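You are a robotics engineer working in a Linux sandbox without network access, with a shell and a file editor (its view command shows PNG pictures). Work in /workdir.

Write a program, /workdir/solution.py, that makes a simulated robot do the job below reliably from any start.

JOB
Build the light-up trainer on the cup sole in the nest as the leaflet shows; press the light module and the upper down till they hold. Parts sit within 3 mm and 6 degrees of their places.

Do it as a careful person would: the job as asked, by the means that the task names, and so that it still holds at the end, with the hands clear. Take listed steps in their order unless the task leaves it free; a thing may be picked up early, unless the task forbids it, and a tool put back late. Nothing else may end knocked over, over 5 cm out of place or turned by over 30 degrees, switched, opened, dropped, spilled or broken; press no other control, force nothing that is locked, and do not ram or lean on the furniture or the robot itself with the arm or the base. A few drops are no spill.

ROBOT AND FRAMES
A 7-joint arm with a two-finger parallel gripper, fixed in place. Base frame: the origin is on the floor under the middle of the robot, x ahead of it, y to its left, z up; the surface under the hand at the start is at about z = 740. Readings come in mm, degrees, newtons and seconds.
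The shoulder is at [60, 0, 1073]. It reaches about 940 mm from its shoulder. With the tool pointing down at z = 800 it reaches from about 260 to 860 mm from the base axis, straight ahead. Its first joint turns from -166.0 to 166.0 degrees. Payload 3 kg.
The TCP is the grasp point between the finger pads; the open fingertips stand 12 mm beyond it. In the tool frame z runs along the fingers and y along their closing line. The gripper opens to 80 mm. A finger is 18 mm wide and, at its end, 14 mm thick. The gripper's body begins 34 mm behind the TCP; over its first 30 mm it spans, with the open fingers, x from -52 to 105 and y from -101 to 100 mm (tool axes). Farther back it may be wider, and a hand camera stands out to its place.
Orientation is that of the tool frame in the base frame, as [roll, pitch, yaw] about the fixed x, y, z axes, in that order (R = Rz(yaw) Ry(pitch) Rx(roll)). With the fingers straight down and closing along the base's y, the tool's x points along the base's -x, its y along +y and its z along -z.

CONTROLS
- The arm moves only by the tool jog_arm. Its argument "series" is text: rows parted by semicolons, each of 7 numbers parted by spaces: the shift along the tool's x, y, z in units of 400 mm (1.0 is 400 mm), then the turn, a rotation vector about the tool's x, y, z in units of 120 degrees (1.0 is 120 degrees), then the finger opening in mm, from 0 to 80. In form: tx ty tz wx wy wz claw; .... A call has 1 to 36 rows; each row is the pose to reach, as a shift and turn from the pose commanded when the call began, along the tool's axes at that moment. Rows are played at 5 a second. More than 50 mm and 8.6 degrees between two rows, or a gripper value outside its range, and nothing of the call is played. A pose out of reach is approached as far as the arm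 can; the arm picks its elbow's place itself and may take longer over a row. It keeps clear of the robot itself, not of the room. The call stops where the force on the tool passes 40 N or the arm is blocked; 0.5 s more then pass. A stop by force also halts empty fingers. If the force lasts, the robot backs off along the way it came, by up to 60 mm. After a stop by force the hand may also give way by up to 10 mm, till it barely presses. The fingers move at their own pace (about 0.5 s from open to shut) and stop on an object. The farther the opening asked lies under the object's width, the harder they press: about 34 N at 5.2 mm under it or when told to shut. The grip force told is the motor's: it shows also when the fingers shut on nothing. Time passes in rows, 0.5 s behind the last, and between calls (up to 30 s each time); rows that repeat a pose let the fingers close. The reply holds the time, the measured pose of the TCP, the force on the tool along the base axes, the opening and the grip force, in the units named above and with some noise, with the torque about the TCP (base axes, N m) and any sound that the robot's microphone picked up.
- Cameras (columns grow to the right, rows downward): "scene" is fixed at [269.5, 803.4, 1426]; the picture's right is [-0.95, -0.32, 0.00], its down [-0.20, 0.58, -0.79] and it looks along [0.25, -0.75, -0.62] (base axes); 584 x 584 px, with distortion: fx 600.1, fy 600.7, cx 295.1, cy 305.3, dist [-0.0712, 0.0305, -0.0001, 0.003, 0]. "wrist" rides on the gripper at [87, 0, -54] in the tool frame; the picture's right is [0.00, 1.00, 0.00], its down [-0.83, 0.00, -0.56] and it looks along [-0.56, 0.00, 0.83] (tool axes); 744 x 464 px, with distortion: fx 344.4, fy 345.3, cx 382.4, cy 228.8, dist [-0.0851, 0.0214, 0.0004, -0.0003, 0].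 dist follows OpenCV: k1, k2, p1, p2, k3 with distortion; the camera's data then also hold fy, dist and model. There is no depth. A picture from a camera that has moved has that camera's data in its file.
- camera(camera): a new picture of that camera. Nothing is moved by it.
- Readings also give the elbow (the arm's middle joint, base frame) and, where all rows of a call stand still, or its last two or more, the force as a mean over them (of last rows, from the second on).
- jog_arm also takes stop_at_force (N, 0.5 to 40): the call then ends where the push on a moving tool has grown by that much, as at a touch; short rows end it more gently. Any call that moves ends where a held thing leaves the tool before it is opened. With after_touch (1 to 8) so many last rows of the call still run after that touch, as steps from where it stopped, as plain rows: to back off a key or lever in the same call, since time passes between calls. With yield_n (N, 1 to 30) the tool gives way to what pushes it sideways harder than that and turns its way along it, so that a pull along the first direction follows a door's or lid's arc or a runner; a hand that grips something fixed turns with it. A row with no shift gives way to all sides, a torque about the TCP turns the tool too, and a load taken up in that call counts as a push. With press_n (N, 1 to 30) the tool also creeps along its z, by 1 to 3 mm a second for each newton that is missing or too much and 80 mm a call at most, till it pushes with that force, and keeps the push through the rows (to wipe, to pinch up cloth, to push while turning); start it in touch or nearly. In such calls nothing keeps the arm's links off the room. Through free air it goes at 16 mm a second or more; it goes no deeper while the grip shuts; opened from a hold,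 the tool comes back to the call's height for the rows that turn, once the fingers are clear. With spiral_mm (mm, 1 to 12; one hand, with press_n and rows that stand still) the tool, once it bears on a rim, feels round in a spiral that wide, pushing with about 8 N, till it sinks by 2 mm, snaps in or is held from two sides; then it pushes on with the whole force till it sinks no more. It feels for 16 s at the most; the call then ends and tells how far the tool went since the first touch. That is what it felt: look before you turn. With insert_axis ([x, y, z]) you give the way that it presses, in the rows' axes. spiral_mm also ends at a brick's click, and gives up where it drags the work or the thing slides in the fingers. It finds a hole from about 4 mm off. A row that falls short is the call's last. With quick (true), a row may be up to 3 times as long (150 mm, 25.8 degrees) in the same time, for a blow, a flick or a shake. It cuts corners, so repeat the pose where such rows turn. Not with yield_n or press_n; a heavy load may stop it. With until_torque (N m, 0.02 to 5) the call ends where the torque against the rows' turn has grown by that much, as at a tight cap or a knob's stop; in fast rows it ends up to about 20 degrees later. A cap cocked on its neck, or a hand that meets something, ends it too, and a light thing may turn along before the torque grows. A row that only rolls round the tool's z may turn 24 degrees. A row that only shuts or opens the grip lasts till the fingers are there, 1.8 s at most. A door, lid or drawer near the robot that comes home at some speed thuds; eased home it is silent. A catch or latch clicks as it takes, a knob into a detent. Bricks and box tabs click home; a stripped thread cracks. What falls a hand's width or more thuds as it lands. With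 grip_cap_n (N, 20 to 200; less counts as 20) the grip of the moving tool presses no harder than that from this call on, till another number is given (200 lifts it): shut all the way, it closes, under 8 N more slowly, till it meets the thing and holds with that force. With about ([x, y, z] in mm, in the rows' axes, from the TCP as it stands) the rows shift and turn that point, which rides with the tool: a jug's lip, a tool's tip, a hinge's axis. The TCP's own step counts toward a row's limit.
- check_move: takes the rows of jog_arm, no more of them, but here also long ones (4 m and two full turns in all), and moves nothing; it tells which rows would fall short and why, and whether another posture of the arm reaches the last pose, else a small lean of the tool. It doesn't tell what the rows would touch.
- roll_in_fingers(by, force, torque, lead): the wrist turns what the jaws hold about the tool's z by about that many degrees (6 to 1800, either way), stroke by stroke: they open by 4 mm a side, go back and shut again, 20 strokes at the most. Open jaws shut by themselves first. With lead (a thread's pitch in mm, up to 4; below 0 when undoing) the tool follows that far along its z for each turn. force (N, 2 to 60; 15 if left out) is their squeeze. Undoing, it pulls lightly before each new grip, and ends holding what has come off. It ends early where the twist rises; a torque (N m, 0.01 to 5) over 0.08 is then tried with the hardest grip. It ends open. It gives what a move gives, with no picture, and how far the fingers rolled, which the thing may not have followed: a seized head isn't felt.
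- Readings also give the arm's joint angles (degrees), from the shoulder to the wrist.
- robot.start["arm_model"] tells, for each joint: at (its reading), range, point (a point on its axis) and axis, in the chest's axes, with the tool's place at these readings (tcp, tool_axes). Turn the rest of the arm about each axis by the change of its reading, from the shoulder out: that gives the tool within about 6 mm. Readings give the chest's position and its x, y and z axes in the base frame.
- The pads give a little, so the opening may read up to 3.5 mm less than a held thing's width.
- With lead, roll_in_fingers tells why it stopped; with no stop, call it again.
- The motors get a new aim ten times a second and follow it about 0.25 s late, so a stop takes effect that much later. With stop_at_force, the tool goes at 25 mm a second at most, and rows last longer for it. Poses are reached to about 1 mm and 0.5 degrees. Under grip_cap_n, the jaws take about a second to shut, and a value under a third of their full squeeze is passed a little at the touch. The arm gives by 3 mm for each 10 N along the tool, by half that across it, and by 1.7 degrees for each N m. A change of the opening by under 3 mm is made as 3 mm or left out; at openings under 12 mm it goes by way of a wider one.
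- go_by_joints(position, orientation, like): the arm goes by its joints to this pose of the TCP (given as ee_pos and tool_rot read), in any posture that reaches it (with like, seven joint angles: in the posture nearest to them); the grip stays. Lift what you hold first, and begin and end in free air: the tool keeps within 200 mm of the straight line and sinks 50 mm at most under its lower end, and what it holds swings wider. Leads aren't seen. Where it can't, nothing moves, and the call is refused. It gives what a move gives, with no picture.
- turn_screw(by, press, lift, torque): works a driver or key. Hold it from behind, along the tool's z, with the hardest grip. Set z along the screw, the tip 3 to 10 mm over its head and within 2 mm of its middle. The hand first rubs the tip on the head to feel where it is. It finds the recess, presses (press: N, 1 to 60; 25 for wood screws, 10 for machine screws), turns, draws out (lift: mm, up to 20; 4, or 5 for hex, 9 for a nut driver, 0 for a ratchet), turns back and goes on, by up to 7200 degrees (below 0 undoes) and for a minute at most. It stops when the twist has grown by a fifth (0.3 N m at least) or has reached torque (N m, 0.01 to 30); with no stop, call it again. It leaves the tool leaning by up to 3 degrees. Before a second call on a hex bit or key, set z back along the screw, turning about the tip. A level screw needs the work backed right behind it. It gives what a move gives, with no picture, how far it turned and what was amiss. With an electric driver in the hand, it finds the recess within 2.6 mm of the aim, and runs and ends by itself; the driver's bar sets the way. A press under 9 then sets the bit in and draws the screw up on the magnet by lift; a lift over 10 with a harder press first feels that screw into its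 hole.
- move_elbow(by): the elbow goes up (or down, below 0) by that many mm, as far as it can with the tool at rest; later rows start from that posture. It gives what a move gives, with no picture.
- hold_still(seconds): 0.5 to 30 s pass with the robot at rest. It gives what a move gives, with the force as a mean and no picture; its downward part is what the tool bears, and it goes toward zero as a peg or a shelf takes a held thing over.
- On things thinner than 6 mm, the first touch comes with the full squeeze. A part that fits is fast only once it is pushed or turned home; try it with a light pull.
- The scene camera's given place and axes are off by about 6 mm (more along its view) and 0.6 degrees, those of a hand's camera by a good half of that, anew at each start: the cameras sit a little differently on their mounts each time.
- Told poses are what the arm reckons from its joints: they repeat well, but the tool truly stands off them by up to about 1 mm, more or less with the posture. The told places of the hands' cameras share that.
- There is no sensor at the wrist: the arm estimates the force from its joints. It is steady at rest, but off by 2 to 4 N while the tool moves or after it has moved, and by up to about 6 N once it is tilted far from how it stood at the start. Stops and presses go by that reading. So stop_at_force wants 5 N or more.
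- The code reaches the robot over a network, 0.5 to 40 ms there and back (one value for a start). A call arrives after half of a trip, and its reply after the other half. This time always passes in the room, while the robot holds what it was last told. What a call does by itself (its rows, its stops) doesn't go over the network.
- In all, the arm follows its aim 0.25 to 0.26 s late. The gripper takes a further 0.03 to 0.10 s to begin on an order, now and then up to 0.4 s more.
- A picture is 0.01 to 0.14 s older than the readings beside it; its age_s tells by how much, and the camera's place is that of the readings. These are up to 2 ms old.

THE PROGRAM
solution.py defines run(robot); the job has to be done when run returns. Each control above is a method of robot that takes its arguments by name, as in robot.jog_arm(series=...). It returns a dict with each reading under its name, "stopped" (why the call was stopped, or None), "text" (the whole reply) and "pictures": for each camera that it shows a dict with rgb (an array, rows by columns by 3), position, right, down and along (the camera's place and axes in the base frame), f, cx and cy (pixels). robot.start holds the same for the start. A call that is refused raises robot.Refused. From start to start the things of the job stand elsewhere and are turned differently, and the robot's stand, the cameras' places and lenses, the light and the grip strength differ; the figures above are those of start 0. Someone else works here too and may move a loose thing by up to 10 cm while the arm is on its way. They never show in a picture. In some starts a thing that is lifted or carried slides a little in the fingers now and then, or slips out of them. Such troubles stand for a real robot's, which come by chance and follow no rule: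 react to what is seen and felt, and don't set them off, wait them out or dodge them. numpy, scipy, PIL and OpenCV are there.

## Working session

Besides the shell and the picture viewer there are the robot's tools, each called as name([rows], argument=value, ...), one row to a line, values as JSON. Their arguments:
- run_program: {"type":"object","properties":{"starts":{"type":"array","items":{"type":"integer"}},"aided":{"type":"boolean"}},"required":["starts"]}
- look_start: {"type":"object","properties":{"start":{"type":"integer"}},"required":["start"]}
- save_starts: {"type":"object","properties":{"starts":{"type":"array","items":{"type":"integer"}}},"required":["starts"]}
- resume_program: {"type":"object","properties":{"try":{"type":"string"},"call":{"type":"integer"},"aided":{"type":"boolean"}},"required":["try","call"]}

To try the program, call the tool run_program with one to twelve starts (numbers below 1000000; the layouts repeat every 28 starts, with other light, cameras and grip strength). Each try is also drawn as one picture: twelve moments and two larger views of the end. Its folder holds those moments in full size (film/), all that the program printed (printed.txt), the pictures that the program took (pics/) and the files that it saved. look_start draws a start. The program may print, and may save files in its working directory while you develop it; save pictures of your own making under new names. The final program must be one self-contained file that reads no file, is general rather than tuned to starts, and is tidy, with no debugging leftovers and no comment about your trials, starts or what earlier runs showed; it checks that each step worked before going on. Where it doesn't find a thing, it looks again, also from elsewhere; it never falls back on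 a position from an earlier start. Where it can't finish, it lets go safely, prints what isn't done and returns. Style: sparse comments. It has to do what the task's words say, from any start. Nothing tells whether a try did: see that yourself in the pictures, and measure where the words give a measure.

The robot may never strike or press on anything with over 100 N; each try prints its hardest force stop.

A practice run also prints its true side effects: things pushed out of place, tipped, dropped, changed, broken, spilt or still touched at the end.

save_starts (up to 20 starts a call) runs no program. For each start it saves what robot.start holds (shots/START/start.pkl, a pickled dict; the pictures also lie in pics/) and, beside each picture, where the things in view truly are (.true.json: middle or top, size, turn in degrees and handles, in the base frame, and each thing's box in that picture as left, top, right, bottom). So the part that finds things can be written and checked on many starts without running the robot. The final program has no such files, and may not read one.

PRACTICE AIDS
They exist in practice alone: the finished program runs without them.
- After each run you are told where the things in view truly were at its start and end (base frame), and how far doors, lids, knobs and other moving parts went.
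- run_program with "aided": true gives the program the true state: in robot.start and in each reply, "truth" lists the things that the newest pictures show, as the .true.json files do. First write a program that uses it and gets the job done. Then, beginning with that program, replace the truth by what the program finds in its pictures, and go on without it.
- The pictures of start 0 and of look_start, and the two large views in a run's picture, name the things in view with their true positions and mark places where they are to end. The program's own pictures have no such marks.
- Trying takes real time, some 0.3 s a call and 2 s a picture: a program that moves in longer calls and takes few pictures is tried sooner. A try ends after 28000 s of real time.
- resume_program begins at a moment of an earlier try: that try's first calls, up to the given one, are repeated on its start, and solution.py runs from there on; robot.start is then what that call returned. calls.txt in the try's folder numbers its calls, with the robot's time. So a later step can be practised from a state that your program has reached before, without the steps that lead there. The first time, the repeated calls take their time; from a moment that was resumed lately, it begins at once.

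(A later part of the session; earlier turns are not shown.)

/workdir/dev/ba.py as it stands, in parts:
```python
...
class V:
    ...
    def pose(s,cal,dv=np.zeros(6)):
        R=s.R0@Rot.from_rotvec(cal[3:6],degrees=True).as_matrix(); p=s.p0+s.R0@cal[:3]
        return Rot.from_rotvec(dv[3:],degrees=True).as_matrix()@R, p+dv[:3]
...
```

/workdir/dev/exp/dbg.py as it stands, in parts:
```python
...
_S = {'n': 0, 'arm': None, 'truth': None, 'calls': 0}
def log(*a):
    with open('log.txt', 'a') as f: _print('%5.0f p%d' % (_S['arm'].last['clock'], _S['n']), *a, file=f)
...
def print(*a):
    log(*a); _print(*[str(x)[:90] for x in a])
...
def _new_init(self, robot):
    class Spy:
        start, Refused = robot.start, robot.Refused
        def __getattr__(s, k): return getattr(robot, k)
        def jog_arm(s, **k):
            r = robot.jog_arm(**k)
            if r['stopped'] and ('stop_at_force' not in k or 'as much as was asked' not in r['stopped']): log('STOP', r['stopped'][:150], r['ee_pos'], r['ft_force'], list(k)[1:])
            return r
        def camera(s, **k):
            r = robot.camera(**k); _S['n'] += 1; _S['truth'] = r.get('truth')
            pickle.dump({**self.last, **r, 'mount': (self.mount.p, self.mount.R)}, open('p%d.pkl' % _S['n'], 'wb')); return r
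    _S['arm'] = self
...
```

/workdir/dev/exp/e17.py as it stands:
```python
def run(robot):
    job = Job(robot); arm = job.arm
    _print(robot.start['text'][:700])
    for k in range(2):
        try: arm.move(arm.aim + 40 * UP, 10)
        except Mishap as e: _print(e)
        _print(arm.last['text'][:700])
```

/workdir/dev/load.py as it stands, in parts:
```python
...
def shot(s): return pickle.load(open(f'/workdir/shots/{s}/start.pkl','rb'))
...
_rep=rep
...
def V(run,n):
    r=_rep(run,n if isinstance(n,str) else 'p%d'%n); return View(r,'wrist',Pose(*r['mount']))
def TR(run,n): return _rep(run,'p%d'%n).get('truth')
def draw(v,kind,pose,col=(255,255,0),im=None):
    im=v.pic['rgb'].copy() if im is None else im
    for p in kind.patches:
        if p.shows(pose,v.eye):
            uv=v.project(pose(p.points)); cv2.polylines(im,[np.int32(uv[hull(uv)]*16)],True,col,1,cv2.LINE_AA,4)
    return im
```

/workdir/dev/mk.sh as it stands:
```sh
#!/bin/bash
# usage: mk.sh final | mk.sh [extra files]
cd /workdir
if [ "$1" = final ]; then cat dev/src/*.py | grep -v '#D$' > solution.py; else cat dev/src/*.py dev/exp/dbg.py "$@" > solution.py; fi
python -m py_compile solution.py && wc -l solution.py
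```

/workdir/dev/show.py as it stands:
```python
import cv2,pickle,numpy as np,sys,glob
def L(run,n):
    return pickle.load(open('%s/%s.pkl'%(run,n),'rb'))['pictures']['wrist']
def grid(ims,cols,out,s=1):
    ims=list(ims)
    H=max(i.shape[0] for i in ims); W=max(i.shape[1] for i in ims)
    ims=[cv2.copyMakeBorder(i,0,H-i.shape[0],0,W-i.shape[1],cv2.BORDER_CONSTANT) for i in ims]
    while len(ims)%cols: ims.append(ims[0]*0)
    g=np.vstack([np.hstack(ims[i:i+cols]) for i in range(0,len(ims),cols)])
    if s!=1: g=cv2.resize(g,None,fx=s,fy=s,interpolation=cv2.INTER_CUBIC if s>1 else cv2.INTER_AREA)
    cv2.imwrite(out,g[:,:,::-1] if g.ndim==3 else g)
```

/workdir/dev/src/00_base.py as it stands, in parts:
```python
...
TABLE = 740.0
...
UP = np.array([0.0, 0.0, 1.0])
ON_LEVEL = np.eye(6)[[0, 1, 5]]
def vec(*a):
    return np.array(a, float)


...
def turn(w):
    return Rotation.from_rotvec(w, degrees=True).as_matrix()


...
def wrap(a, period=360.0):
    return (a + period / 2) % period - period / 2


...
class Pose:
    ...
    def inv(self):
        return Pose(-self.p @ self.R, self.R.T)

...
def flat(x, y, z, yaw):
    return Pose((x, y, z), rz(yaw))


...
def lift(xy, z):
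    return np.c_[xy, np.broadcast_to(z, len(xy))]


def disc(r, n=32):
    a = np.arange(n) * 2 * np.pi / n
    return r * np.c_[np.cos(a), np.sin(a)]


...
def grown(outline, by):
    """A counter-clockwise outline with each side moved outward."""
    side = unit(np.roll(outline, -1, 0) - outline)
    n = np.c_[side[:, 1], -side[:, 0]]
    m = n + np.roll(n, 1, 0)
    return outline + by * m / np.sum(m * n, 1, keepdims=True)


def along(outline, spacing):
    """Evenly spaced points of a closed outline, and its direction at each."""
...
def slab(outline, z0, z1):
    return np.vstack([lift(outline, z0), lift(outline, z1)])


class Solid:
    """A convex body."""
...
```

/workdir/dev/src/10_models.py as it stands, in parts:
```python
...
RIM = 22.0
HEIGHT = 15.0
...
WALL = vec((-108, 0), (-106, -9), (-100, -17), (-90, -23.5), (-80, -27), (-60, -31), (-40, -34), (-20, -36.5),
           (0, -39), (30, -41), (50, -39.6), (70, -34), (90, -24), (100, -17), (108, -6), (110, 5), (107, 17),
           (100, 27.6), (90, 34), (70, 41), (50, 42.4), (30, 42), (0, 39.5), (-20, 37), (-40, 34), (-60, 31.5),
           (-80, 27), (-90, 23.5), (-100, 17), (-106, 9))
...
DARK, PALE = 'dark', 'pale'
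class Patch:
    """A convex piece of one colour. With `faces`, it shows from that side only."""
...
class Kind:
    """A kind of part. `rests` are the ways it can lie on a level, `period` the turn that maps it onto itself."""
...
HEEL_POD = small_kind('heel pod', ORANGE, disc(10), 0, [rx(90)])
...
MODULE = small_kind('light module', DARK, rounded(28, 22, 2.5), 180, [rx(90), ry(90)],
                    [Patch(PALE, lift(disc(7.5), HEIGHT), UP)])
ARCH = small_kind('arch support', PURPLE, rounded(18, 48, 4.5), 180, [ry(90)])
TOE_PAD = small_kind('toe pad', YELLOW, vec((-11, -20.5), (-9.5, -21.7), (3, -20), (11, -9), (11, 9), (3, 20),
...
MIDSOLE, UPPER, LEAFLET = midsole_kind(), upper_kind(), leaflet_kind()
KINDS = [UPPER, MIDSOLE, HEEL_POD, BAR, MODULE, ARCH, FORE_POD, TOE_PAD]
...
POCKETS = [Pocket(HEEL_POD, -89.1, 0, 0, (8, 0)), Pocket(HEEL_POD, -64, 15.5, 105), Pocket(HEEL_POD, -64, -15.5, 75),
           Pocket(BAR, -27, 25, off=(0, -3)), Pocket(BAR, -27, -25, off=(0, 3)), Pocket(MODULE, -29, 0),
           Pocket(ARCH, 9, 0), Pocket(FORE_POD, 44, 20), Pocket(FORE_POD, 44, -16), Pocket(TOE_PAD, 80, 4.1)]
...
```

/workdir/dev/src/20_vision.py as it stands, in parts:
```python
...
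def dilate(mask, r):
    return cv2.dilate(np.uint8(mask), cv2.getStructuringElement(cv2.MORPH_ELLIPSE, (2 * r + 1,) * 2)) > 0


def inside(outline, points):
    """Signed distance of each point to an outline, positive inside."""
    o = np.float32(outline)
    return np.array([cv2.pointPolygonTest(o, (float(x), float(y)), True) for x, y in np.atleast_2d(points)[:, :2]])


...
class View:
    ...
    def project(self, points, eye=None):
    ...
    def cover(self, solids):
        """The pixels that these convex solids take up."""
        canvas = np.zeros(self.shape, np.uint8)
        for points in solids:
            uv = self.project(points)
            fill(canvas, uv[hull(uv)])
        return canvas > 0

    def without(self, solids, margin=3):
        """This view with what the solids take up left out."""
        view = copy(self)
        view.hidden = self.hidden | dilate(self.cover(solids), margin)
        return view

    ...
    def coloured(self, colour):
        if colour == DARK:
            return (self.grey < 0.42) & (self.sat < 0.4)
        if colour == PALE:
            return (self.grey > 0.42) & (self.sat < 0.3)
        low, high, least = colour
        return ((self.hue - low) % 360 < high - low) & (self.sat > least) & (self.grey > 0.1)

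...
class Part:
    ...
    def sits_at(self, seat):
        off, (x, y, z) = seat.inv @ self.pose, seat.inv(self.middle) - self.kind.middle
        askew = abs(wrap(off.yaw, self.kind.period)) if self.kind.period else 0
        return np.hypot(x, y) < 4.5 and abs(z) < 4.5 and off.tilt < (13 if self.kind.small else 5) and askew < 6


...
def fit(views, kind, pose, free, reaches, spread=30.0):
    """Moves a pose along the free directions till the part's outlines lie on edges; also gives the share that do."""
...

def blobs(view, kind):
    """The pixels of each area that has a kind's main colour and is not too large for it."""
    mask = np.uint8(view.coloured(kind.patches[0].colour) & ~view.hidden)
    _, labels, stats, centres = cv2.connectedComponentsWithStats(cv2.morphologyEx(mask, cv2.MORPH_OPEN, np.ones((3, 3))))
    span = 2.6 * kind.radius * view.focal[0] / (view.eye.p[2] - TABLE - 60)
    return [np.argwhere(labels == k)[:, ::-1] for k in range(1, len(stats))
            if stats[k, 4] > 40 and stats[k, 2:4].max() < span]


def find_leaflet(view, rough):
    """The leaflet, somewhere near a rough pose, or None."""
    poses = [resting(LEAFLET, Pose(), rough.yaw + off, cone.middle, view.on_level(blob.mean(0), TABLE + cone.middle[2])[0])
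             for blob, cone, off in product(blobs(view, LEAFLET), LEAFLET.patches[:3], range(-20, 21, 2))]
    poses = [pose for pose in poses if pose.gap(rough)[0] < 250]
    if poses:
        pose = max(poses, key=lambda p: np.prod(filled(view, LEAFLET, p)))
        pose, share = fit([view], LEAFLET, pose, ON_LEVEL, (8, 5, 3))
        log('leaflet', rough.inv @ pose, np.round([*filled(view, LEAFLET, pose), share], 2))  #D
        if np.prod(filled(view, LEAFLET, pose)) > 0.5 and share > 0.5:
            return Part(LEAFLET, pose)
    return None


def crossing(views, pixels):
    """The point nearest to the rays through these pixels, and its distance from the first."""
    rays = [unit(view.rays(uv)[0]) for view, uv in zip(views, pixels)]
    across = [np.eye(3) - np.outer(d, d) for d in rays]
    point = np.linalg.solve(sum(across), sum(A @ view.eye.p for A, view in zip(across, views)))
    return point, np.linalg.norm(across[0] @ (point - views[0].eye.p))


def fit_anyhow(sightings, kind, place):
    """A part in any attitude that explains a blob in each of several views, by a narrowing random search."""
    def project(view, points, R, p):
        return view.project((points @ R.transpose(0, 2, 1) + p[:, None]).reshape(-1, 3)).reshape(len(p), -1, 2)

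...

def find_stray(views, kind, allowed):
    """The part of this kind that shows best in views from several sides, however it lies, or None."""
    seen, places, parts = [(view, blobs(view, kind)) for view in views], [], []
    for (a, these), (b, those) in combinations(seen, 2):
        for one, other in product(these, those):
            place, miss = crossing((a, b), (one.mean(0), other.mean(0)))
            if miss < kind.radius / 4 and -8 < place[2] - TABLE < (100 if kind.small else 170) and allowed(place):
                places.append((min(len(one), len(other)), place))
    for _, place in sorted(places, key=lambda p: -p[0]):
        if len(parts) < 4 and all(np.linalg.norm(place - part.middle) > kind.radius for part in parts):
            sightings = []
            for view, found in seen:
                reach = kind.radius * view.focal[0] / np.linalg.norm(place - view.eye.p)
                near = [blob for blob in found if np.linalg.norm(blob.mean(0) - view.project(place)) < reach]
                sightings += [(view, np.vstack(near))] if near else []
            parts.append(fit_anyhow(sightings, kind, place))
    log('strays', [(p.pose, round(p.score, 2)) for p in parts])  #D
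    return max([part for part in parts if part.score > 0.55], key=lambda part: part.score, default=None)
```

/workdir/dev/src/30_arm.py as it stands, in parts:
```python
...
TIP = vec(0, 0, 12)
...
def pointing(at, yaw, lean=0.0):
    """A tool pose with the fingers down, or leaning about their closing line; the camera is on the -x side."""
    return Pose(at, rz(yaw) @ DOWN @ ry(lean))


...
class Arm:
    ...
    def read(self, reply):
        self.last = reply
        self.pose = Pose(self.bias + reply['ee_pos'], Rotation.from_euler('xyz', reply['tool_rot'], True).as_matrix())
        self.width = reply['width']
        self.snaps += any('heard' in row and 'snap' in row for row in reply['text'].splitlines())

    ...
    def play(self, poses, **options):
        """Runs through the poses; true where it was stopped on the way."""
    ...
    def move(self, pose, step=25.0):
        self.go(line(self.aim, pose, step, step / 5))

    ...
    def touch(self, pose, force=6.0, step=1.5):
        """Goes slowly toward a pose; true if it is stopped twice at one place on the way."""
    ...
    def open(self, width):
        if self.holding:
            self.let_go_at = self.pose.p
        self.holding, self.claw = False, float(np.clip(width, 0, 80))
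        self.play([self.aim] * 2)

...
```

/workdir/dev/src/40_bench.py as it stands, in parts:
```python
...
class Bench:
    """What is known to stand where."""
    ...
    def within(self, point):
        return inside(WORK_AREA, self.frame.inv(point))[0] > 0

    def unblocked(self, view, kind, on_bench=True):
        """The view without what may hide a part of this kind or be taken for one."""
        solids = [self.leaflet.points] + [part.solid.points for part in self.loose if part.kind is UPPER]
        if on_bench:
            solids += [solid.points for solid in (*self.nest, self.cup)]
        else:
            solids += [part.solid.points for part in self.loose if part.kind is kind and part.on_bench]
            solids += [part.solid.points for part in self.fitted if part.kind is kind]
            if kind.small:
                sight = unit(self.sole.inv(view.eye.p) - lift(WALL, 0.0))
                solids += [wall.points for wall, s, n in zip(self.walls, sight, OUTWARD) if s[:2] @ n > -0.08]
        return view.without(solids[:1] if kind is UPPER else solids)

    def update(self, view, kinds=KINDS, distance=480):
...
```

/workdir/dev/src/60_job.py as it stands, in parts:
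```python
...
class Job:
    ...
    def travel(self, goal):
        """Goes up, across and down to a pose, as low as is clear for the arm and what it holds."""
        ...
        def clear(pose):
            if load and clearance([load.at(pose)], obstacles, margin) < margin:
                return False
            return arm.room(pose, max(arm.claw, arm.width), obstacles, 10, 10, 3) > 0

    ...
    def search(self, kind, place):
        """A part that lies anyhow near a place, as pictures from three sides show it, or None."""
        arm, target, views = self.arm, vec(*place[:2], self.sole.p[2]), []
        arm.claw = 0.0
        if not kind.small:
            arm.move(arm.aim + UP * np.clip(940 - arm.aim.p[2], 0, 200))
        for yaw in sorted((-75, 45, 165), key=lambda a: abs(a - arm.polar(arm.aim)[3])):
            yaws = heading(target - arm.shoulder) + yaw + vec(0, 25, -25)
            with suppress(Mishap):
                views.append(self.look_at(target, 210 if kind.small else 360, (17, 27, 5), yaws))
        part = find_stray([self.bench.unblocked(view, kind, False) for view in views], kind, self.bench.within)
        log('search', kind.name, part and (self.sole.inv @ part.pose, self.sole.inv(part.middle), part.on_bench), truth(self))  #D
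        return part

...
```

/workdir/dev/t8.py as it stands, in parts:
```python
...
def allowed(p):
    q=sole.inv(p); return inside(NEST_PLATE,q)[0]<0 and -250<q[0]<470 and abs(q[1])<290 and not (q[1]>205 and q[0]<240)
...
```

resume_program(try="035_start17", call=377, aided=true)

```text
start 17: the program crashed; ended at 600 s after 0 calls; force stops 0; side effects: none; picture: runs/036_start17/film.png
truly, at the start (base frame, mm): heel pod middle [495.0, 660.0, 747.0], turned 136.0 degrees; heel pod middle [319.0, 543.0, 747.0], turned 121.0 degrees; heel pod middle [554.0, 465.0, 747.0], turned -132.0 degrees; forefoot pod middle [462.0, 724.0, 747.0], turned -173.0 degrees; forefoot pod middle [600.0, 262.0, 747.0], turned 84.0 degrees; light bar middle [207.0, 536.0, 747.0], turned -91.0 degrees; light bar middle [566.0, 565.0, 747.0], turned -179.0 degrees; arch support middle [732.0, 320.0, 747.0], turned 110.0 degrees; toe pad middle [425.0, 406.0, 748.0], turned 148.0 degrees; midsole middle [62.0, 679.0, 744.0], turned -82.0 degrees; light module middle [501.0, 277.0, 747.0], turned -86.0 degrees; lasted upper middle [306.0, 794.0, 774.0], turned 6.0 degrees; cup sole middle [399.0, 606.0, 766.0], turned -45.0 degrees
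truly, at the end (base frame, mm): heel pod middle [365.0, 662.0, 762.0], turned 44.0 degrees; heel pod middle [336.0, 669.0, 762.0], turned 10.0 degrees; heel pod middle [342.0, 640.0, 762.0], turned -133.0 degrees; forefoot pod middle [462.0, 724.0, 747.0], turned -173.0 degrees; forefoot pod middle [600.0, 262.0, 747.0], turned 84.0 degrees; light bar middle [286.0, 504.0, 747.0], turned 14.0 degrees; light bar middle [566.0, 565.0, 747.0], turned -179.0 degrees; arch support middle [732.0, 320.0, 747.0], turned 110.0 degrees; toe pad middle [425.0, 406.0, 748.0], turned 148.0 degrees; midsole middle [62.0, 679.0, 744.0], turned -82.0 degrees; light module middle [501.0, 277.0, 747.0], turned -86.0 degrees; lasted upper middle [306.0, 794.0, 774.0], turned 6.0 degrees; cup sole middle [399.0, 606.0, 766.0], turned -45.0 degrees
Traceback (most recent call last):
  File "solution.py", line 1767, in run
    job = Job(robot); arm = job.arm
  File "solution.py", line 1184, in __init__
    self.robot, self.arm, self.rng = robot, Arm(robot), np.random.default_rng(1)
                                            ~~~^^^^^^^
  File "solution.py", line 1764, in _new_init
    _init(self, Spy())
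    ~~~~~^^^^^^^^^^^^^
  File "solution.py", line 846, in __init__
    self.compare(robot.start['pictures']['wrist'])
                 ~~~~~~~~~~~~~~~~~~~~~~~^^^^^^^^^
KeyError: 'wrist'
```

```bash
cd /workdir && python - <<'E'
s=open('dev/exp/dbg.py').read()
s=s.replace("""        start, Refused = robot.start, robot.Refused
""","""        start, Refused = robot.start, robot.Refused
        if 'wrist' not in start.get('pictures', {}): start = {**start, 'pictures': robot.camera(camera='wrist')['pictures']}
""")
s=s.replace("""'mount': (self.mount.p, self.mount.R)}""","""'mount': (self.mount.p, self.mount.R), 'state': _state()}""")
s+='''_job_init = Job.__init__
def _new_job_init(self, robot):
    _S['job'] = self; self.bench = None
    _job_init(self, robot)
Job.__init__ = _new_job_init
def _state():
    j = _S['job']; b = j.bench
    f = lambda ps: [(p.kind.name, p.pose.p, p.pose.R, p.score) for p in ps]
    return b and dict(sole=(j.sole.p, j.sole.R), loose=f(b.loose), fitted=f(b.fitted), leaflet=b.leaflet.points, kind=j.kind and j.kind.name)
'''
open('dev/exp/dbg.py','w').write(s)
E
dev/mk.sh dev/exp/e17.py
```

```text
1782 solution.py
```

resume_program(try="035_start17", call=377, aided=true)

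```text
start 17: the program ran to its end; ended at 602 s after 3 calls; force stops 0; side effects: none; picture: runs/037_start17/film.png
truly, at the start (base frame, mm): heel pod middle [495.0, 660.0, 747.0], turned 136.0 degrees; heel pod middle [319.0, 543.0, 747.0], turned 121.0 degrees; heel pod middle [554.0, 465.0, 747.0], turned -132.0 degrees; forefoot pod middle [462.0, 724.0, 747.0], turned -173.0 degrees; forefoot pod middle [600.0, 262.0, 747.0], turned 84.0 degrees; light bar middle [207.0, 536.0, 747.0], turned -91.0 degrees; light bar middle [566.0, 565.0, 747.0], turned -179.0 degrees; arch support middle [732.0, 320.0, 747.0], turned 110.0 degrees; toe pad middle [425.0, 406.0, 748.0], turned 148.0 degrees; midsole middle [62.0, 679.0, 744.0], turned -82.0 degrees; light module middle [501.0, 277.0, 747.0], turned -86.0 degrees; lasted upper middle [306.0, 794.0, 774.0], turned 6.0 degrees; cup sole middle [399.0, 606.0, 766.0], turned -45.0 degrees
truly, at the end (base frame, mm): heel pod middle [365.0, 662.0, 762.0], turned 44.0 degrees; heel pod middle [336.0, 669.0, 762.0], turned 10.0 degrees; heel pod middle [342.0, 640.0, 762.0], turned -133.0 degrees; forefoot pod middle [462.0, 724.0, 747.0], turned -173.0 degrees; forefoot pod middle [600.0, 262.0, 747.0], turned 84.0 degrees; light bar middle [286.0, 504.0, 747.0], turned 14.0 degrees; light bar middle [566.0, 565.0, 747.0], turned -179.0 degrees; arch support middle [732.0, 320.0, 747.0], turned 110.0 degrees; toe pad middle [425.0, 406.0, 748.0], turned 148.0 degrees; midsole middle [62.0, 679.0, 744.0], turned -82.0 degrees; light module middle [501.0, 277.0, 747.0], turned -86.0 degrees; lasted upper middle [306.0, 794.0, 774.0], turned 6.0 degrees; cup sole middle [399.0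, 606.0, 766.0], turned -45.0 degrees
clock: 599.8
ee_pos: [288.4, 488.6, 819.4]
tool_rot: [-177.0, 12.7, -69.6]
ft_force: [2.0, 1.6, -0.4]
torque: [-0.18, 0.28, -0.11]
width: 46.4
gripper_force: 0.0
joint angles: [61.8, 39.8, -2.7, 98.1, -162.3, -32.8, 115.7]
elbow: [189.0, 232.0, 1262.9]
out of reach, approached as far as the arm can: row 6 (row 6: joint 5, 6, 7 at its end (1 is at the shoulder); short by 9.0 mm and 6.0 degrees)
joints allow a turn about the tool's z of: [10.0, -320.0]
chest position: [0.3, -0.3, 1073.0]
chest axes: [[1.0, 0.0, -0.0001], [0.0, 1.0, 0.0], [0.0001, 0.0, 1.0]]
a pose was out of reach
clock: 600.8
ee_pos: [287.3, 487.4, 828.5]
tool_rot: [-176.3, 13.0, -69.4]
ft_force: [1.8, 1.6, 0.6]
torque: [-0.11, 0.16, -0.23]
width: 46.4
gripper_force: 0.1
joint angles: [62.1, 38.1, -2.9, 99.4, -162.3, -32.5, 115.6]
elbow: [184.9, 228.0, 1271.0]
out of reach, approached as far as the arm can: row 2 (row 2: joint 5, 6, 7 at its end (1 is at the shoulder); short by 11.0 mm and 0.0 degrees)
joints allow a turn about the tool's z of: [10.0, -320.0]
chest position: [0.2, -0.3, 1073.0]
chest axes: [[1.0, 0.0, 0.0], [0.0, 1.0, 0.0], [0.0, 0.0, 1.0]]
a pose was out of reach
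clock: 601.7
ee_pos: [287.1, 486.4, 837.8]
tool_rot: [-176.2, 13.5, -69.4]
ft_force: [1.7, 1.8, -0.4]
torque: [-0.17, 0.17, -0.18]
width: 46.4
gripper_force: 0.1
joint angles: [61.9, 36.8, -2.9, 100.2, -161.9, -32.8, 115.2]
elbow: [184.0, 222.9, 1276.9]
out of reach, approached as far as the arm can: row 2 (row 2: joint 5, 6, 7 at its end (1 is at the shoulder); short by 11.0 mm and 1.0 degrees)
joints allow a turn about the tool's z of: [10.0, -320.0]
chest position: [0.2, -0.3, 1073.0]
chest axes: [[1.0, 0.0, 0.0], [0.0, 1.0, 0.0], [0.0, 0.0, 1.0]]
```

```bash
cd /workdir && grep -n ' 8[5-9]\.\| 9[0-9]\.' runs/035_start12/calls.txt | head -8; head -3 runs/035_start12/log.txt | cut -c1-200; cat > dev/exp/e18.py <<'E'
def run(robot):
    job = Job(robot); arm = job.arm
    arm.mount = Pose((0.3, 1.3, 1.2), turn([0.2, 0.1, -0.7])); job.sole = flat(540.5, 464.3, 761.4, -44.6); job.bench = Bench(job.sole, arm.shoulder); job.kind = HEEL_POD
    for k in range(4):
        part = job.search(HEEL_POD, job.sole((-89, 0, 0)))
        if part.sits_at(job.sole @ POCKETS[0].seat): break
        top = vec(*part.middle[:2], part.solid.high[2])
        tool = job.sole @ pointing(job.sole.inv(top) + TIP + (3, 0, 0), 0)
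        arm.claw = 0.0
        job.travel(tool + 25 * UP); arm.move(tool + 8 * UP, 8); arm.touch(tool - 6 * UP, 5)
        log('touched', job.sole.inv(arm.pose(TIP)))
        a = arm.aim
        ring = [a + np.r_[p * min(1, (n + 1) / 4), 0] for n, p in enumerate(np.vstack([disc(5, 12)] * 2))]
        for part_ in (ring[:6], ring[6:12], ring[12:18], ring[18:] + [a]):
            z = arm.aim.p[2] - a.p[2]
            arm.play([p + z * UP for p in part_], press_n=5)
            log('rubbed', job.sole.inv(arm.pose(TIP)), arm.last['ft_force'])
        arm.move(arm.aim + 30 * UP, 8)
E
dev/mk.sh dev/exp/e18.py
```

```text
51:51 85.6 s jog_arm
52:52 85.6 s camera
53:53 86.6 s jog_arm
54:54 87.9 s jog_arm
55:55 90.5 s jog_arm
56:56 90.5 s camera
57:57 94.2 s jog_arm
58:58 94.3 s camera
    5 p1 nest 0.8041718 (540.3 464.2 761.6 | 0.0 0.0 -46.0)
   27 p6 calibrated (0.4 1.2 1.2 | 0.2 0.0 -0.6) (540.2 463.7 761.5 | 0.0 0.0 -44.7) 0.14958022744861968
   34 p7 leaflet (21.4 -32.2 0.0 | 0.0 0.0 -0.9) [0.89 1.   0.82]
1793 solution.py
```

resume_program(try="035_start12", call=53, aided=true)

```text
start 12: the program crashed; ended at 100 s after 7 calls; force stops 0; side effects: lt pod1 is still touched; picture: runs/038_start12/film.png
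truly, at the start (base frame, mm): heel pod middle [724.0, 400.0, 747.0], turned -161.0 degrees; heel pod middle [542.0, 322.0, 747.0], turned 105.0 degrees; heel pod middle [844.0, 252.0, 747.0], turned -118.0 degrees; forefoot pod middle [577.0, 564.0, 747.0], turned 104.0 degrees; forefoot pod middle [586.0, 95.0, 747.0], turned -163.0 degrees; light bar middle [686.0, 276.0, 747.0], turned -78.0 degrees; light bar middle [781.0, 354.0, 747.0], turned 25.0 degrees; arch support middle [899.0, 276.0, 747.0], turned -83.0 degrees; toe pad middle [657.0, 490.0, 748.0], turned -42.0 degrees; midsole middle [288.0, 610.0, 744.0], turned 152.0 degrees; light module middle [583.0, 238.0, 747.0], turned -110.0 degrees; lasted upper middle [391.0, 809.0, 774.0], turned 37.0 degrees
truly, at the end (base frame, mm): heel pod middle [724.0, 400.0, 747.0], turned -161.0 degrees; heel pod middle [484.0, 528.0, 869.0], turned 14.0 degrees; heel pod middle [844.0, 252.0, 747.0], turned -118.0 degrees; forefoot pod middle [577.0, 564.0, 747.0], turned 104.0 degrees; forefoot pod middle [586.0, 95.0, 747.0], turned -163.0 degrees; light bar middle [686.0, 276.0, 747.0], turned -78.0 degrees; light bar middle [781.0, 354.0, 747.0], turned 25.0 degrees; arch support middle [899.0, 276.0, 747.0], turned -83.0 degrees; toe pad middle [657.0, 490.0, 748.0], turned -42.0 degrees; midsole middle [288.0, 610.0, 744.0], turned 152.0 degrees; light module middle [583.0, 238.0, 747.0], turned -110.0 degrees; lasted upper middle [391.0, 809.0, 774.0], turned 37.0 degrees; cup sole middle [540.0, 465.0, 766.0], turned -45.0 degrees; leaflet middle [757.0, 652.0, 873.0], turned -46.0 degrees
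Traceback (most recent call last):
  File "solution.py", line 1781, in run
    if part.sits_at(job.sole @ POCKETS[0].seat): break
       ^^^^^^^^^^^^
AttributeError: 'NoneType' object has no attribute 'sits_at'
```

```bash
cd /workdir && grep -v strays runs/038_start12/log.txt | sed "s/array//; s/('cup s'[^)]*)//" | cut -c1-170
```

```text
  100 p3 search heel pod None [('heel ', -85, 6, 108, 58, 17), ]
```

resume_program(try="035_start12", call=54, aided=true)

```text
start 12: the program ran to its end; ended at 169 s after 41 calls; force stops 0; side effects: none; picture: runs/039_start12/film.png
truly, at the start (base frame, mm): heel pod middle [724.0, 400.0, 747.0], turned -161.0 degrees; heel pod middle [542.0, 322.0, 747.0], turned 105.0 degrees; heel pod middle [844.0, 252.0, 747.0], turned -118.0 degrees; forefoot pod middle [577.0, 564.0, 747.0], turned 104.0 degrees; forefoot pod middle [586.0, 95.0, 747.0], turned -163.0 degrees; light bar middle [686.0, 276.0, 747.0], turned -78.0 degrees; light bar middle [781.0, 354.0, 747.0], turned 25.0 degrees; arch support middle [899.0, 276.0, 747.0], turned -83.0 degrees; toe pad middle [657.0, 490.0, 748.0], turned -42.0 degrees; midsole middle [288.0, 610.0, 744.0], turned 152.0 degrees; light module middle [583.0, 238.0, 747.0], turned -110.0 degrees; lasted upper middle [391.0, 809.0, 774.0], turned 37.0 degrees
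truly, at the end (base frame, mm): heel pod middle [724.0, 400.0, 747.0], turned -161.0 degrees; heel pod middle [477.0, 527.0, 762.0], turned 126.0 degrees; heel pod middle [844.0, 252.0, 747.0], turned -118.0 degrees; forefoot pod middle [577.0, 564.0, 747.0], turned 104.0 degrees; forefoot pod middle [586.0, 95.0, 747.0], turned -163.0 degrees; light bar middle [686.0, 276.0, 747.0], turned -78.0 degrees; light bar middle [781.0, 354.0, 747.0], turned 25.0 degrees; arch support middle [899.0, 276.0, 747.0], turned -83.0 degrees; toe pad middle [657.0, 490.0, 748.0], turned -42.0 degrees; midsole middle [288.0, 610.0, 744.0], turned 152.0 degrees; light module middle [583.0, 238.0, 747.0], turned -110.0 degrees; lasted upper middle [391.0, 809.0, 774.0], turned 37.0 degrees; cup sole middle [541.0, 465.0, 766.0], turned -45.0 degrees; leaflet middle [757.0, 652.0, 873.0], turned -46.0 degrees
```

```bash
cd /workdir && grep -v strays runs/039_start12/log.txt | sed "s/array//; s/('cup s'[^)]*)//" | cut -c1-170
```

```text
  101 p3 search heel pod ((-90.1 -5.7 0.6 | 43.7 14.2 155.8), ([-89.24,  -0.47,   5.85]), False) [('heel ', -90, -1, 5, -172, 41), ]
  111 p3 touched [-86.15  -0.57  15.66]
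  113 p3 rubbed [-88.96  -0.65  16.66] [3.1, -3.4, 6.5]
  114 p3 rubbed [-85.13   0.79  16.76] [-0.6, 1.5, 4.5]
  116 p3 rubbed [-89.04  -2.1   15.46] [1.3, -1.9, 5.9]
  118 p3 rubbed [-87.06  -1.2   14.66] [1.0, 0.3, 2.3]
  132 p6 search heel pod ((-90.2 -1.5 -2.4 | -10.7 -12.1 -100.8), ([-88.58,  -0.2 ,   4.85]), False) [('heel ', -90, -1, 5, 157, 26), ]
  147 p6 touched [-85.93   0.17  13.89]
  149 p6 rubbed [-90.82  -0.82  13.09] [3.1, -1.3, 4.3]
  151 p6 rubbed [-80.41   0.55   7.19] [-1.8, -3.2, 4.9]
  152 p6 rubbed [-91.27  -0.18   7.19] [4.6, -0.8, 4.0]
  154 p6 rubbed [-82.69  -1.37   6.59] [1.8, -3.7, 5.5]
  169 p9 search heel pod ((-89.6 -1.0 -5.1 | -3.6 6.6 14.6), ([-88.85,  -0.29,   2.34]), False) [('heel ', -89, 0, 1, 170, 0), ]
```

```bash
cd /workdir && cat > dev/t39.py <<'E'
exec(open('/workdir/dev/load.py').read())
ims=[]
for n in (120,121,122):
    v=V('35:15',n); t=[t for t in TR('35:15',n) if t['name']=='light module'][0]
    c=v.project(vec(*t['centre']))[0].astype(int)
    g=v.grey[c[1]-70:c[1]+70,c[0]-70:c[0]+70]
    ims.append(cv2.resize(cv2.applyColorMap(np.uint8(np.clip(g/0.6,0,1)*255),cv2.COLORMAP_TURBO)[...,::-1],None,fx=3,fy=3,interpolation=cv2.INTER_NEAREST))
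for n in (120,121,122):
    v=V('35:15',n); t=[t for t in TR('35:15',n) if t['name']=='light module'][0]
    c=v.project(vec(*t['centre']))[0].astype(int)
    g=v.rgb[c[1]-70:c[1]+70,c[0]-70:c[0]+70]
    ims.append(cv2.resize(np.uint8(np.clip(g/0.6,0,1)*255),None,fx=3,fy=3,interpolation=cv2.INTER_CUBIC))
grid(ims,3,'dev/a.png')
E
python dev/t39.py
```

```text
(no output)
```

View /workdir/dev/a.png

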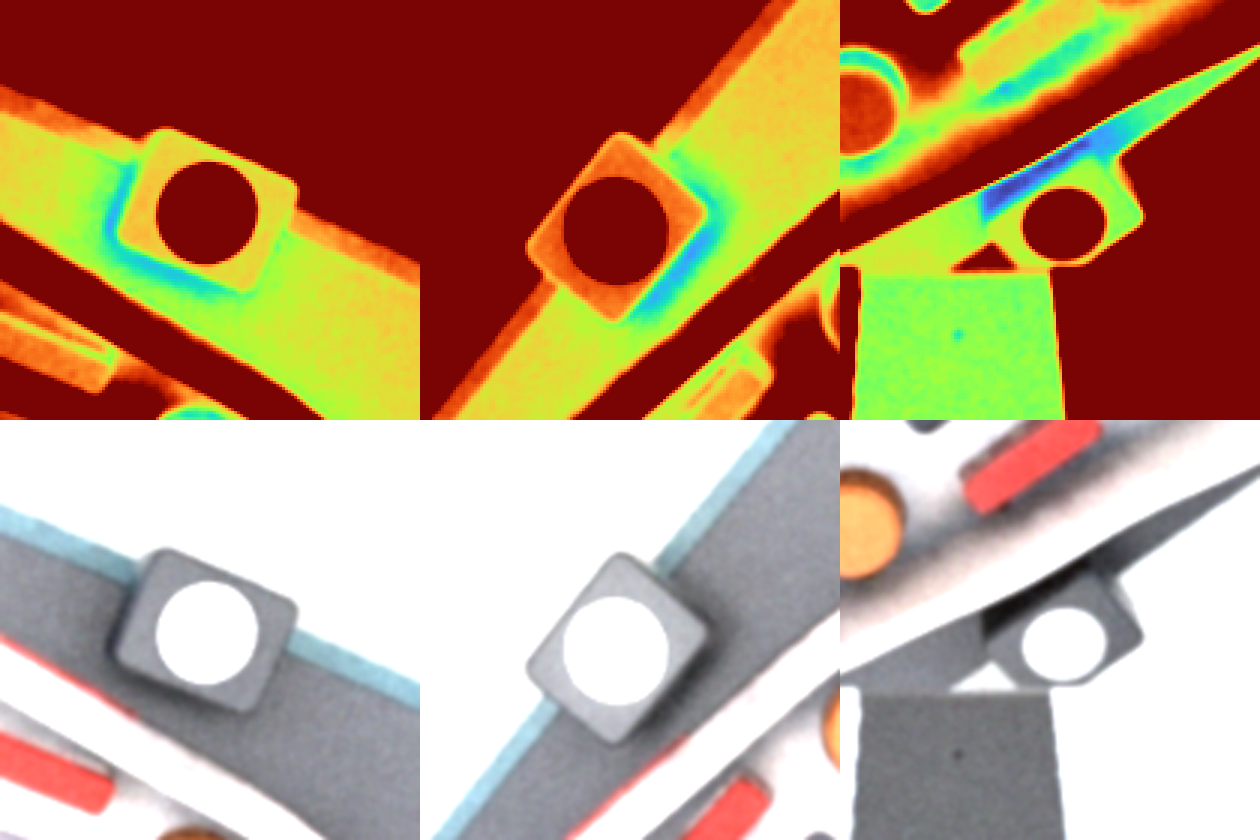

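```bash
cd /workdir && cat > dev/t40.py <<'E'
exec(open('/workdir/dev/load.py').read())
import re
for d in sorted(glob.glob('/workdir/runs/03[345]_start*')):
    run=d.split('/')[-1]; run=run[:3].lstrip('0')+':'+run.split('start')[1]
    out=[]
    for l in open(d+'/log.txt'):
        if m:=re.search(r'p(\d+) (examine|last look) light module',l):
            n=int(m[1]); v=V(run,n); t=[t for t in TR(run,n) if t['name']=='light module']
            if not t or t[0]['tilt'] not in (0,180) or t[0]['centre'][2]>749: continue
            pose=flat(*t[0]['centre'][:2],740,t[0]['yaw']); pose=fit([v],MODULE,pose,ON_LEVEL,(5,3,2))[0]
            top=v.project(pose(vec(*[(x,y,15) for x in (-11,11) for y in (-8,0,8)])))
            ring=v.project(pose(lift(along(grown(MODULE.outline,2.5),4)[0],0.0))); ring=ring[~dilate(v.cover([pose(MODULE.points)]),2)[np.int32(ring[:,1]),np.int32(ring[:,0])]]
            g=lambda uv: map_coordinates(v.grey,uv.T[::-1],order=1)
            out.append('%s top %.2f shadow %.2f'%(m[2][0],np.median(g(top)),g(ring).min()))
    print(run,' | '.join(out))
E
python dev/t40.py
```

```text
33:14 e top 0.31 shadow 0.65 | l top 0.26 shadow 0.53
33:16 e top 0.27 shadow 0.57 | l top 0.21 shadow 0.39
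33:19 e top 0.28 shadow 0.54 | l top 0.39 shadow 0.48 | e top 0.27 shadow 0.54 | l top 0.36 shadow 0.41
33:20 e top 0.29 shadow 0.63 | l top 0.24 shadow 0.54
33:21 e top 0.29 shadow 0.58 | l top 0.24 shadow 0.42
33:23 e top 0.32 shadow 0.59 | l top 0.20 shadow 0.37
33:24 e top 0.27 shadow 0.55 | l top 0.21 shadow 0.46
33:5 e top 0.21 shadow 0.44 | l top 0.45 shadow 0.58 | e top 0.31 shadow 0.54 | l top 0.21 shadow 0.50
33:6 e top 0.29 shadow 0.54 | l top 0.35 shadow 0.45
34:0 e top 0.28 shadow 0.59 | l top 0.26 shadow 0.55
34:10 e top 0.30 shadow 0.57 | l top 0.36 shadow 0.41
34:11 e top 0.30 shadow 0.58 | l top 0.24 shadow 0.56
34:12 
34:13 e top 0.29 shadow 0.58 | l top 0.28 shadow 0.39
34:4 e top 0.26 shadow 0.49 | l top 0.21 shadow 0.37
34:7 e top 0.26 shadow 0.51 | l top 0.29 shadow 0.35
34:9 e top 0.20 shadow 0.42 | l top 0.39 shadow 0.56 | e top 0.27 shadow 0.57 | l top 0.37 shadow 0.41
35:12 
35:15 e top 0.26 shadow 0.51 | l top 0.33 shadow 0.46
35:17 
```

```bash
cd /workdir && python - <<'E'
def sub(p,*pairs):
    s=open(p).read()
    for a,b in pairs:
        assert s.count(a)==1,(p,a,s.count(a))
        s=s.replace(a,b)
    open(p,'w').write(s)
open('dev/sub.py','w').write('''def sub(p,*pairs):
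    p='/workdir/dev/src/'+p; s=open(p).read()
    for a,b in pairs:
        assert s.count(a)==1,(p,a,s.count(a))
        s=s.replace(a,b)
    open(p,'w').write(s)
def between(p,a,b,new):
    p='/workdir/dev/src/'+p; s=open(p).read()
    i=s.index(a); j=s.index(b,i) if b else len(s)
    open(p,'w').write(s[:i]+new+s[j:])
''')
exec(open('dev/sub.py').read())
between('20_vision.py','def blobs(view, kind):','def find_leaflet','''def blobs(view, kind):
    """The pixels of each area that has a kind's main colour and is not too large for it."""
    span = 2.6 * kind.radius * view.focal[0] / (view.eye.p[2] - TABLE - 60)
    mask = view.coloured(kind.patches[0].colour)
    if kind is MODULE:
        _, labels, stats, _ = cv2.connectedComponentsWithStats(np.uint8(view.grey > 0.55))
        discs = (stats[:, 2:4].max(1) < 0.4 * span) & (stats[:, 4] > (0.13 * span) ** 2)
        mask = mask | dilate(discs[labels], 1) & (view.sat < 0.3)
    mask = cv2.morphologyEx(np.uint8(mask & ~view.hidden), cv2.MORPH_OPEN, np.ones((3, 3)))
    _, labels, stats, _ = cv2.connectedComponentsWithStats(mask)
    return [np.argwhere(labels == k)[:, ::-1] for k in range(1, len(stats))
            if stats[k, 4] > 40 and stats[k, 2:4].max() < span]


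''')
sub('40_bench.py',('''        return view.without(solids[:1] if kind is UPPER else solids)
''','''        clear = view.without(solids[:1] if kind is UPPER else solids)
        if kind is MODULE:
            plate = dilate(view.cover([self.nest[1].points]), 3) & ~view.cover([self.sole(lift(WALL, RIM))])
            clear.hidden |= plate & (view.grey < 0.55)
        return clear
'''),('''    def unblocked(self''','''    def may_hold(self, point):
        """Whether a stray part can be there; what seems to lie deep in the cup is an empty pocket."""
        return self.within(point) and (inside(WALL, self.sole.inv(point))[0] < 0 or self.sole.inv(point)[2] > -1)

    def unblocked(self'''))
sub('60_job.py',('kind, self.bench.within)','kind, self.bench.may_hold)'))
E
cat >> dev/load.py <<'E'
def JOB(run,n,fitted=0):
    """An offline job in the state of picture n."""
    from types import SimpleNamespace as NS
    import re
    s=int(run.split(':')[1]); j=Job(NS(start=shot(s%28))); r=_rep(run,'p%d'%n); st=r.get('state')
    K={k.name:k for k in KINDS}
    if st:
        j.sole=Pose(*st['sole']); j.bench=Bench(j.sole,j.arm.shoulder); j.bench.leaflet=Solid(st['leaflet'])
        j.bench.loose,j.bench.fitted=[[Part(K[k],Pose(p,R),sc) for k,p,R,sc in st[w]] for w in ('loose','fitted')]
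    else:
        l=[l for l in open(glob.glob('/workdir/runs/%03d_start%d/log.txt'%(int(run.split(':')[0]),s))[0]) if 'calibrated' in l][0]
        x=list(map(float,re.findall(r'-?\d+\.\d+',l))); j.sole=flat(*x[6:9],x[11]); j.bench=Bench(j.sole,j.arm.shoulder)
        j.bench.fitted=[Part(p.kind,j.sole@p.seat) for p in POCKETS[:fitted]]
    j.arm.aim=j.arm.pose=Pose(r['ee_pos'],Rotation.from_euler('xyz',r['tool_rot'],True).as_matrix())
    return j
E
cat > dev/t41.py <<'E'
exec(open('/workdir/dev/load.py').read())
def log(*a): print(*a)
j=JOB('35:15',122,5); ims=[]
for ns in ((120,121,122),(131,132,133),(134,135,136)):
    vs=[j.bench.unblocked(V('35:15',n),MODULE,False) for n in ns]
    t=time.time(); p=find_stray(vs,MODULE,j.bench.may_hold); print(p and (j.sole.inv@p.pose,p.score),time.time()-t)
    for v in vs:
        im=v.pic['rgb'].copy(); im[v.hidden]=im[v.hidden]//2+np.uint8([0,0,90])
        for b in blobs(v,MODULE): im[b[:,1],b[:,0],0]=200
        if p: draw(v,MODULE,p.pose,im=im)
        ims.append(im[40:400,150:600])
grid(ims[:6],3,'dev/a.png')
E
python dev/t41.py 2>&1 | grep -v Warn
```

```text
strays [((430.7 419.0 763.5 | 11.2 -9.9 124.1), np.float64(0.44)), ((483.6 447.7 749.3 | 10.0 -2.0 134.9), np.float64(0.52)), ((566.8 372.9 773.7 | -96.1 -4.6 46.2), np.float64(0.3)), ((468.2 428.0 829.8 | 40.5 -19.8 43.6), np.float64(0.32))]
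None 2.267895221710205
strays [((510.8 432.9 763.9 | -79.3 -41.8 -143.6), np.float64(0.4)), ((485.7 449.4 748.9 | -5.4 -2.1 135.4), np.float64(0.57)), ((565.7 370.7 748.2 | -16.6 5.4 43.6), np.float64(0.41)), ((505.7 445.2 815.0 | 26.4 51.2 66.2), np.float64(0.37))]
((-29.6 1.1 -12.8 | -5.4 -2.1 179.8), np.float64(0.5727882420091325)) 2.2364375591278076
strays [((435.6 424.0 764.3 | -34.7 -20.1 121.5), np.float64(0.41)), ((487.1 450.8 750.0 | 15.1 3.9 -44.2), np.float64(0.56)), ((320.4 657.3 777.1 | 123.3 -57.9 143.9), np.float64(0.2)), ((507.7 429.7 774.8 | -50.1 26.5 -127.6), np.float64(0.38))]
((-29.6 3.0 -11.7 | 15.1 3.9 0.2), np.float64(0.5620519713261649)) 2.15177845954895
```

View /workdir/dev/a.png

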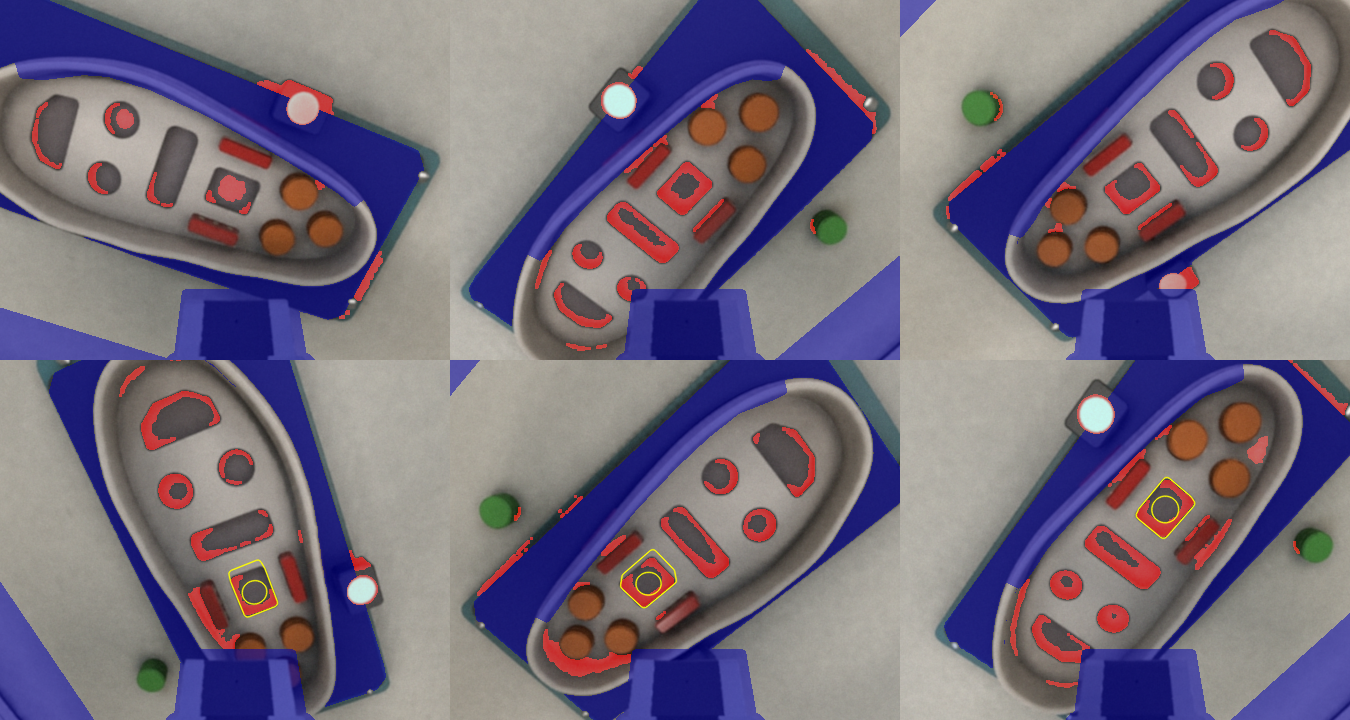

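```bash
cd /workdir && python - <<'E'
exec(open('dev/sub.py').read())
between('20_vision.py','def blobs(view, kind):','def find_leaflet','''def blobs(view, kind):
    """The pixels of each area that has a kind's main colour and is not too large for it."""
    mask = np.uint8(view.coloured(kind.patches[0].colour) & ~view.hidden)
    _, labels, stats, _ = cv2.connectedComponentsWithStats(cv2.morphologyEx(mask, cv2.MORPH_OPEN, np.ones((3, 3))))
    span = 2.6 * kind.radius * view.focal[0] / (view.eye.p[2] - TABLE - 60)
    return [np.argwhere(labels == k)[:, ::-1] for k in range(1, len(stats))
            if stats[k, 4] > 40 and stats[k, 2:4].max() < span]


''')
between('20_vision.py','def find_stray(views, kind, allowed):',None,'''def likely_places(seen, kind, allowed):
    """Where blobs of two views meet, those of the largest blobs first."""
    places = []
    for (a, these), (b, those) in combinations(seen, 2):
        for one, other in product(these, those):
            place, miss = crossing((a, b), (one.mean(0), other.mean(0)))
            if miss < kind.radius / 4 and -8 < place[2] - TABLE < (100 if kind.small else 170) and allowed(place):
                places.append((min(len(one), len(other)), place))
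    return [place for _, place in sorted(places, key=lambda p: -p[0])]


def find_by_disc(views, allowed):
    """The light module as its pale disc shows it, or None; its dark body hardly stands out against the nest."""
    def contrast(pose):
        rings = [pose(lift(along(grown(MODULE.outline, by), 2)[0][:44], HEIGHT)) for by in (-1.2, 1.2)]
        grey = [[map_coordinates(v.grey, v.project(ring).T[::-1], order=1) for ring in rings] for v in views]
        return np.minimum(abs(np.diff(grey, axis=1)), 0.15).mean()

    for place in likely_places([(view, blobs(view, DISC)) for view in views], DISC, allowed):
        pose, share = fit(views, DISC, Pose(place), np.eye(6)[:5], (5, 3, 2, 2), 10)
        log('disc', pose, share)  #D
        if share > 0.6:
            return Part(MODULE, max([pose @ flat(0, 0, -HEIGHT, yaw) for yaw in range(0, 180, 3)], key=contrast))
    return None


def find_stray(views, kind, allowed):
    """The part of this kind that shows best in views from several sides, however it lies, or None."""
    seen, parts = [(view, blobs(view, kind)) for view in views], []
    for place in likely_places(seen, kind, allowed):
        if len(parts) < 4 and all(np.linalg.norm(place - part.middle) > kind.radius for part in parts):
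            sightings = []
            for view, found in seen:
                reach = kind.radius * view.focal[0] / np.linalg.norm(place - view.eye.p)
                near = [blob for blob in found if np.linalg.norm(blob.mean(0) - view.project(place)) < reach]
                sightings += [(view, np.vstack(near))] if near else []
            parts.append(fit_anyhow(sightings, kind, place))
    log('strays', [(p.pose, round(p.score, 2)) for p in parts])  #D
    return max([p for p in parts if p.score > 0.55 and allowed(p.middle)], key=lambda p: p.score, default=None)


''')
sub('20_vision.py',('''        rings = [pose(lift(along(grown(MODULE.outline, by), 2)[0][:44], HEIGHT)) for by in (-1.2, 1.2)]
''','''        rings = [pose(lift(grown(along(MODULE.outline, 2)[0], by), HEIGHT)) for by in (-1.2, 1.2)]
'''),("return (self.grey > 0.42) & (self.sat < 0.3)","return (self.grey > 0.55) & (self.sat < 0.3)"))
sub('10_models.py',('''ARCH = small_kind''','''DISC = Kind('disc', slab(disc(7.5), -1, 0), [Patch(PALE, lift(disc(7.5), 0.0))], [])
ARCH = small_kind'''))
E
cat > dev/t41.py <<'E'
exec(open('/workdir/dev/load.py').read())
def log(*a): print(*a)
j=JOB('35:15',122,5); ims=[]
for run,ns in [('35:15',(120,121,122)),('35:15',(131,132,133)),('35:15',(134,135,136)),('35:15',(137,138,139)),('34:9',(47,48,49))]:
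    j=JOB(run,ns[0],5)
    vs=[V(run,n) for n in ns]
    t=time.time(); p=find_by_disc(vs,j.bench.may_hold); print(p and (j.sole.inv@p.pose,p.score),time.time()-t,[(j.sole.inv(t['centre']),wrap(t['yaw']-j.sole.yaw),t['tilt']) for t in TR(run,ns[0]) if t['name']=='light module'])
    print(find_stray([j.bench.unblocked(v,MODULE,False) for v in vs],MODULE,j.bench.may_hold))
    for v in vs:
        im=v.pic['rgb'].copy()
        for b in blobs(v,DISC): im[b[:,1],b[:,0],0]=200
        if p: draw(v,MODULE,p.pose,im=im)
        ims.append(im[40:400,150:600])
grid(ims[:6],3,'dev/a.png')
E
python dev/t41.py 2>&1 | grep -v 'Warn\|strays'
```

```text
disc (434.3 418.3 779.2 | -15.3 24.3 -3.3) 0.5217391304347826
disc (432.2 418.6 774.6 | 7.5 5.4 0.4) 0.41228070175438597
disc (434.2 418.4 779.1 | -15.7 23.3 -3.3) 0.5130434782608696
disc (437.6 561.7 752.6 | -22.8 7.0 -1.4) 0.2247191011235955
disc (437.6 561.4 751.4 | -25.3 -2.8 0.6) 0.2727272727272727
disc (437.7 561.2 750.6 | -24.3 -9.6 2.1) 0.24719101123595505
disc (457.3 500.4 761.3 | 0.4 -1.2 -0.0) 0.07894736842105263
None 0.09801030158996582 [(array([-48.14, -59.6 ,   5.3 ]), np.float64(179.39999999999998), 0)]
None
disc (434.6 416.1 779.9 | 15.4 29.0 4.0) 0.4510556621880998
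disc (635.3 370.1 753.1 | 0.0 0.0 0.0) 0.0
None 0.023767948150634766 [(array([-48.14, -59.6 ,   5.3 ]), np.float64(179.39999999999998), 0)]
None
disc (433.9 416.2 781.7 | 22.7 20.1 4.1) 0.32667876588021777
disc (457.3 501.3 763.5 | 0.0 0.0 0.0) 0.0
disc (437.3 560.8 753.4 | -18.3 0.5 -0.1) 0.23076923076923078
disc (437.3 561.0 754.2 | -16.3 6.4 -0.9) 0.20833333333333334
disc (437.3 560.9 753.5 | -17.9 1.1 -0.2) 0.22826086956521738
None 0.06322121620178223 [(array([-48.14, -59.6 ,   5.3 ]), np.float64(179.39999999999998), 0)]
None
disc (433.9 418.7 777.7 | -4.2 8.2 -0.3) 0.4296875
disc (433.9 418.8 777.7 | -4.4 8.3 -0.3) 0.41732283464566927
disc (433.8 418.8 777.7 | -4.3 8.3 -0.3) 0.4330708661417323
disc (437.9 561.8 750.6 | -26.4 -6.1 1.4) 0.25675675675675674
None 0.06563782691955566 [(array([-48.14, -59.6 ,   5.3 ]), np.float64(179.39999999999998), 0)]
None
disc (658.7 -361.6 756.9 | -0.8 -8.3 0.1) 0.5370370370370371
disc (658.7 -361.6 756.9 | -0.8 -8.3 0.1) 0.5370370370370371
disc (658.7 -361.6 756.9 | -0.8 -8.3 0.1) 0.5370370370370371
None 0.04320549964904785 [(array([359.13, -52.48, -14.2 ]), np.float64(93.69999999999999), 0)]
<__main__.Part object at 0x7f9920dd41d0>
```

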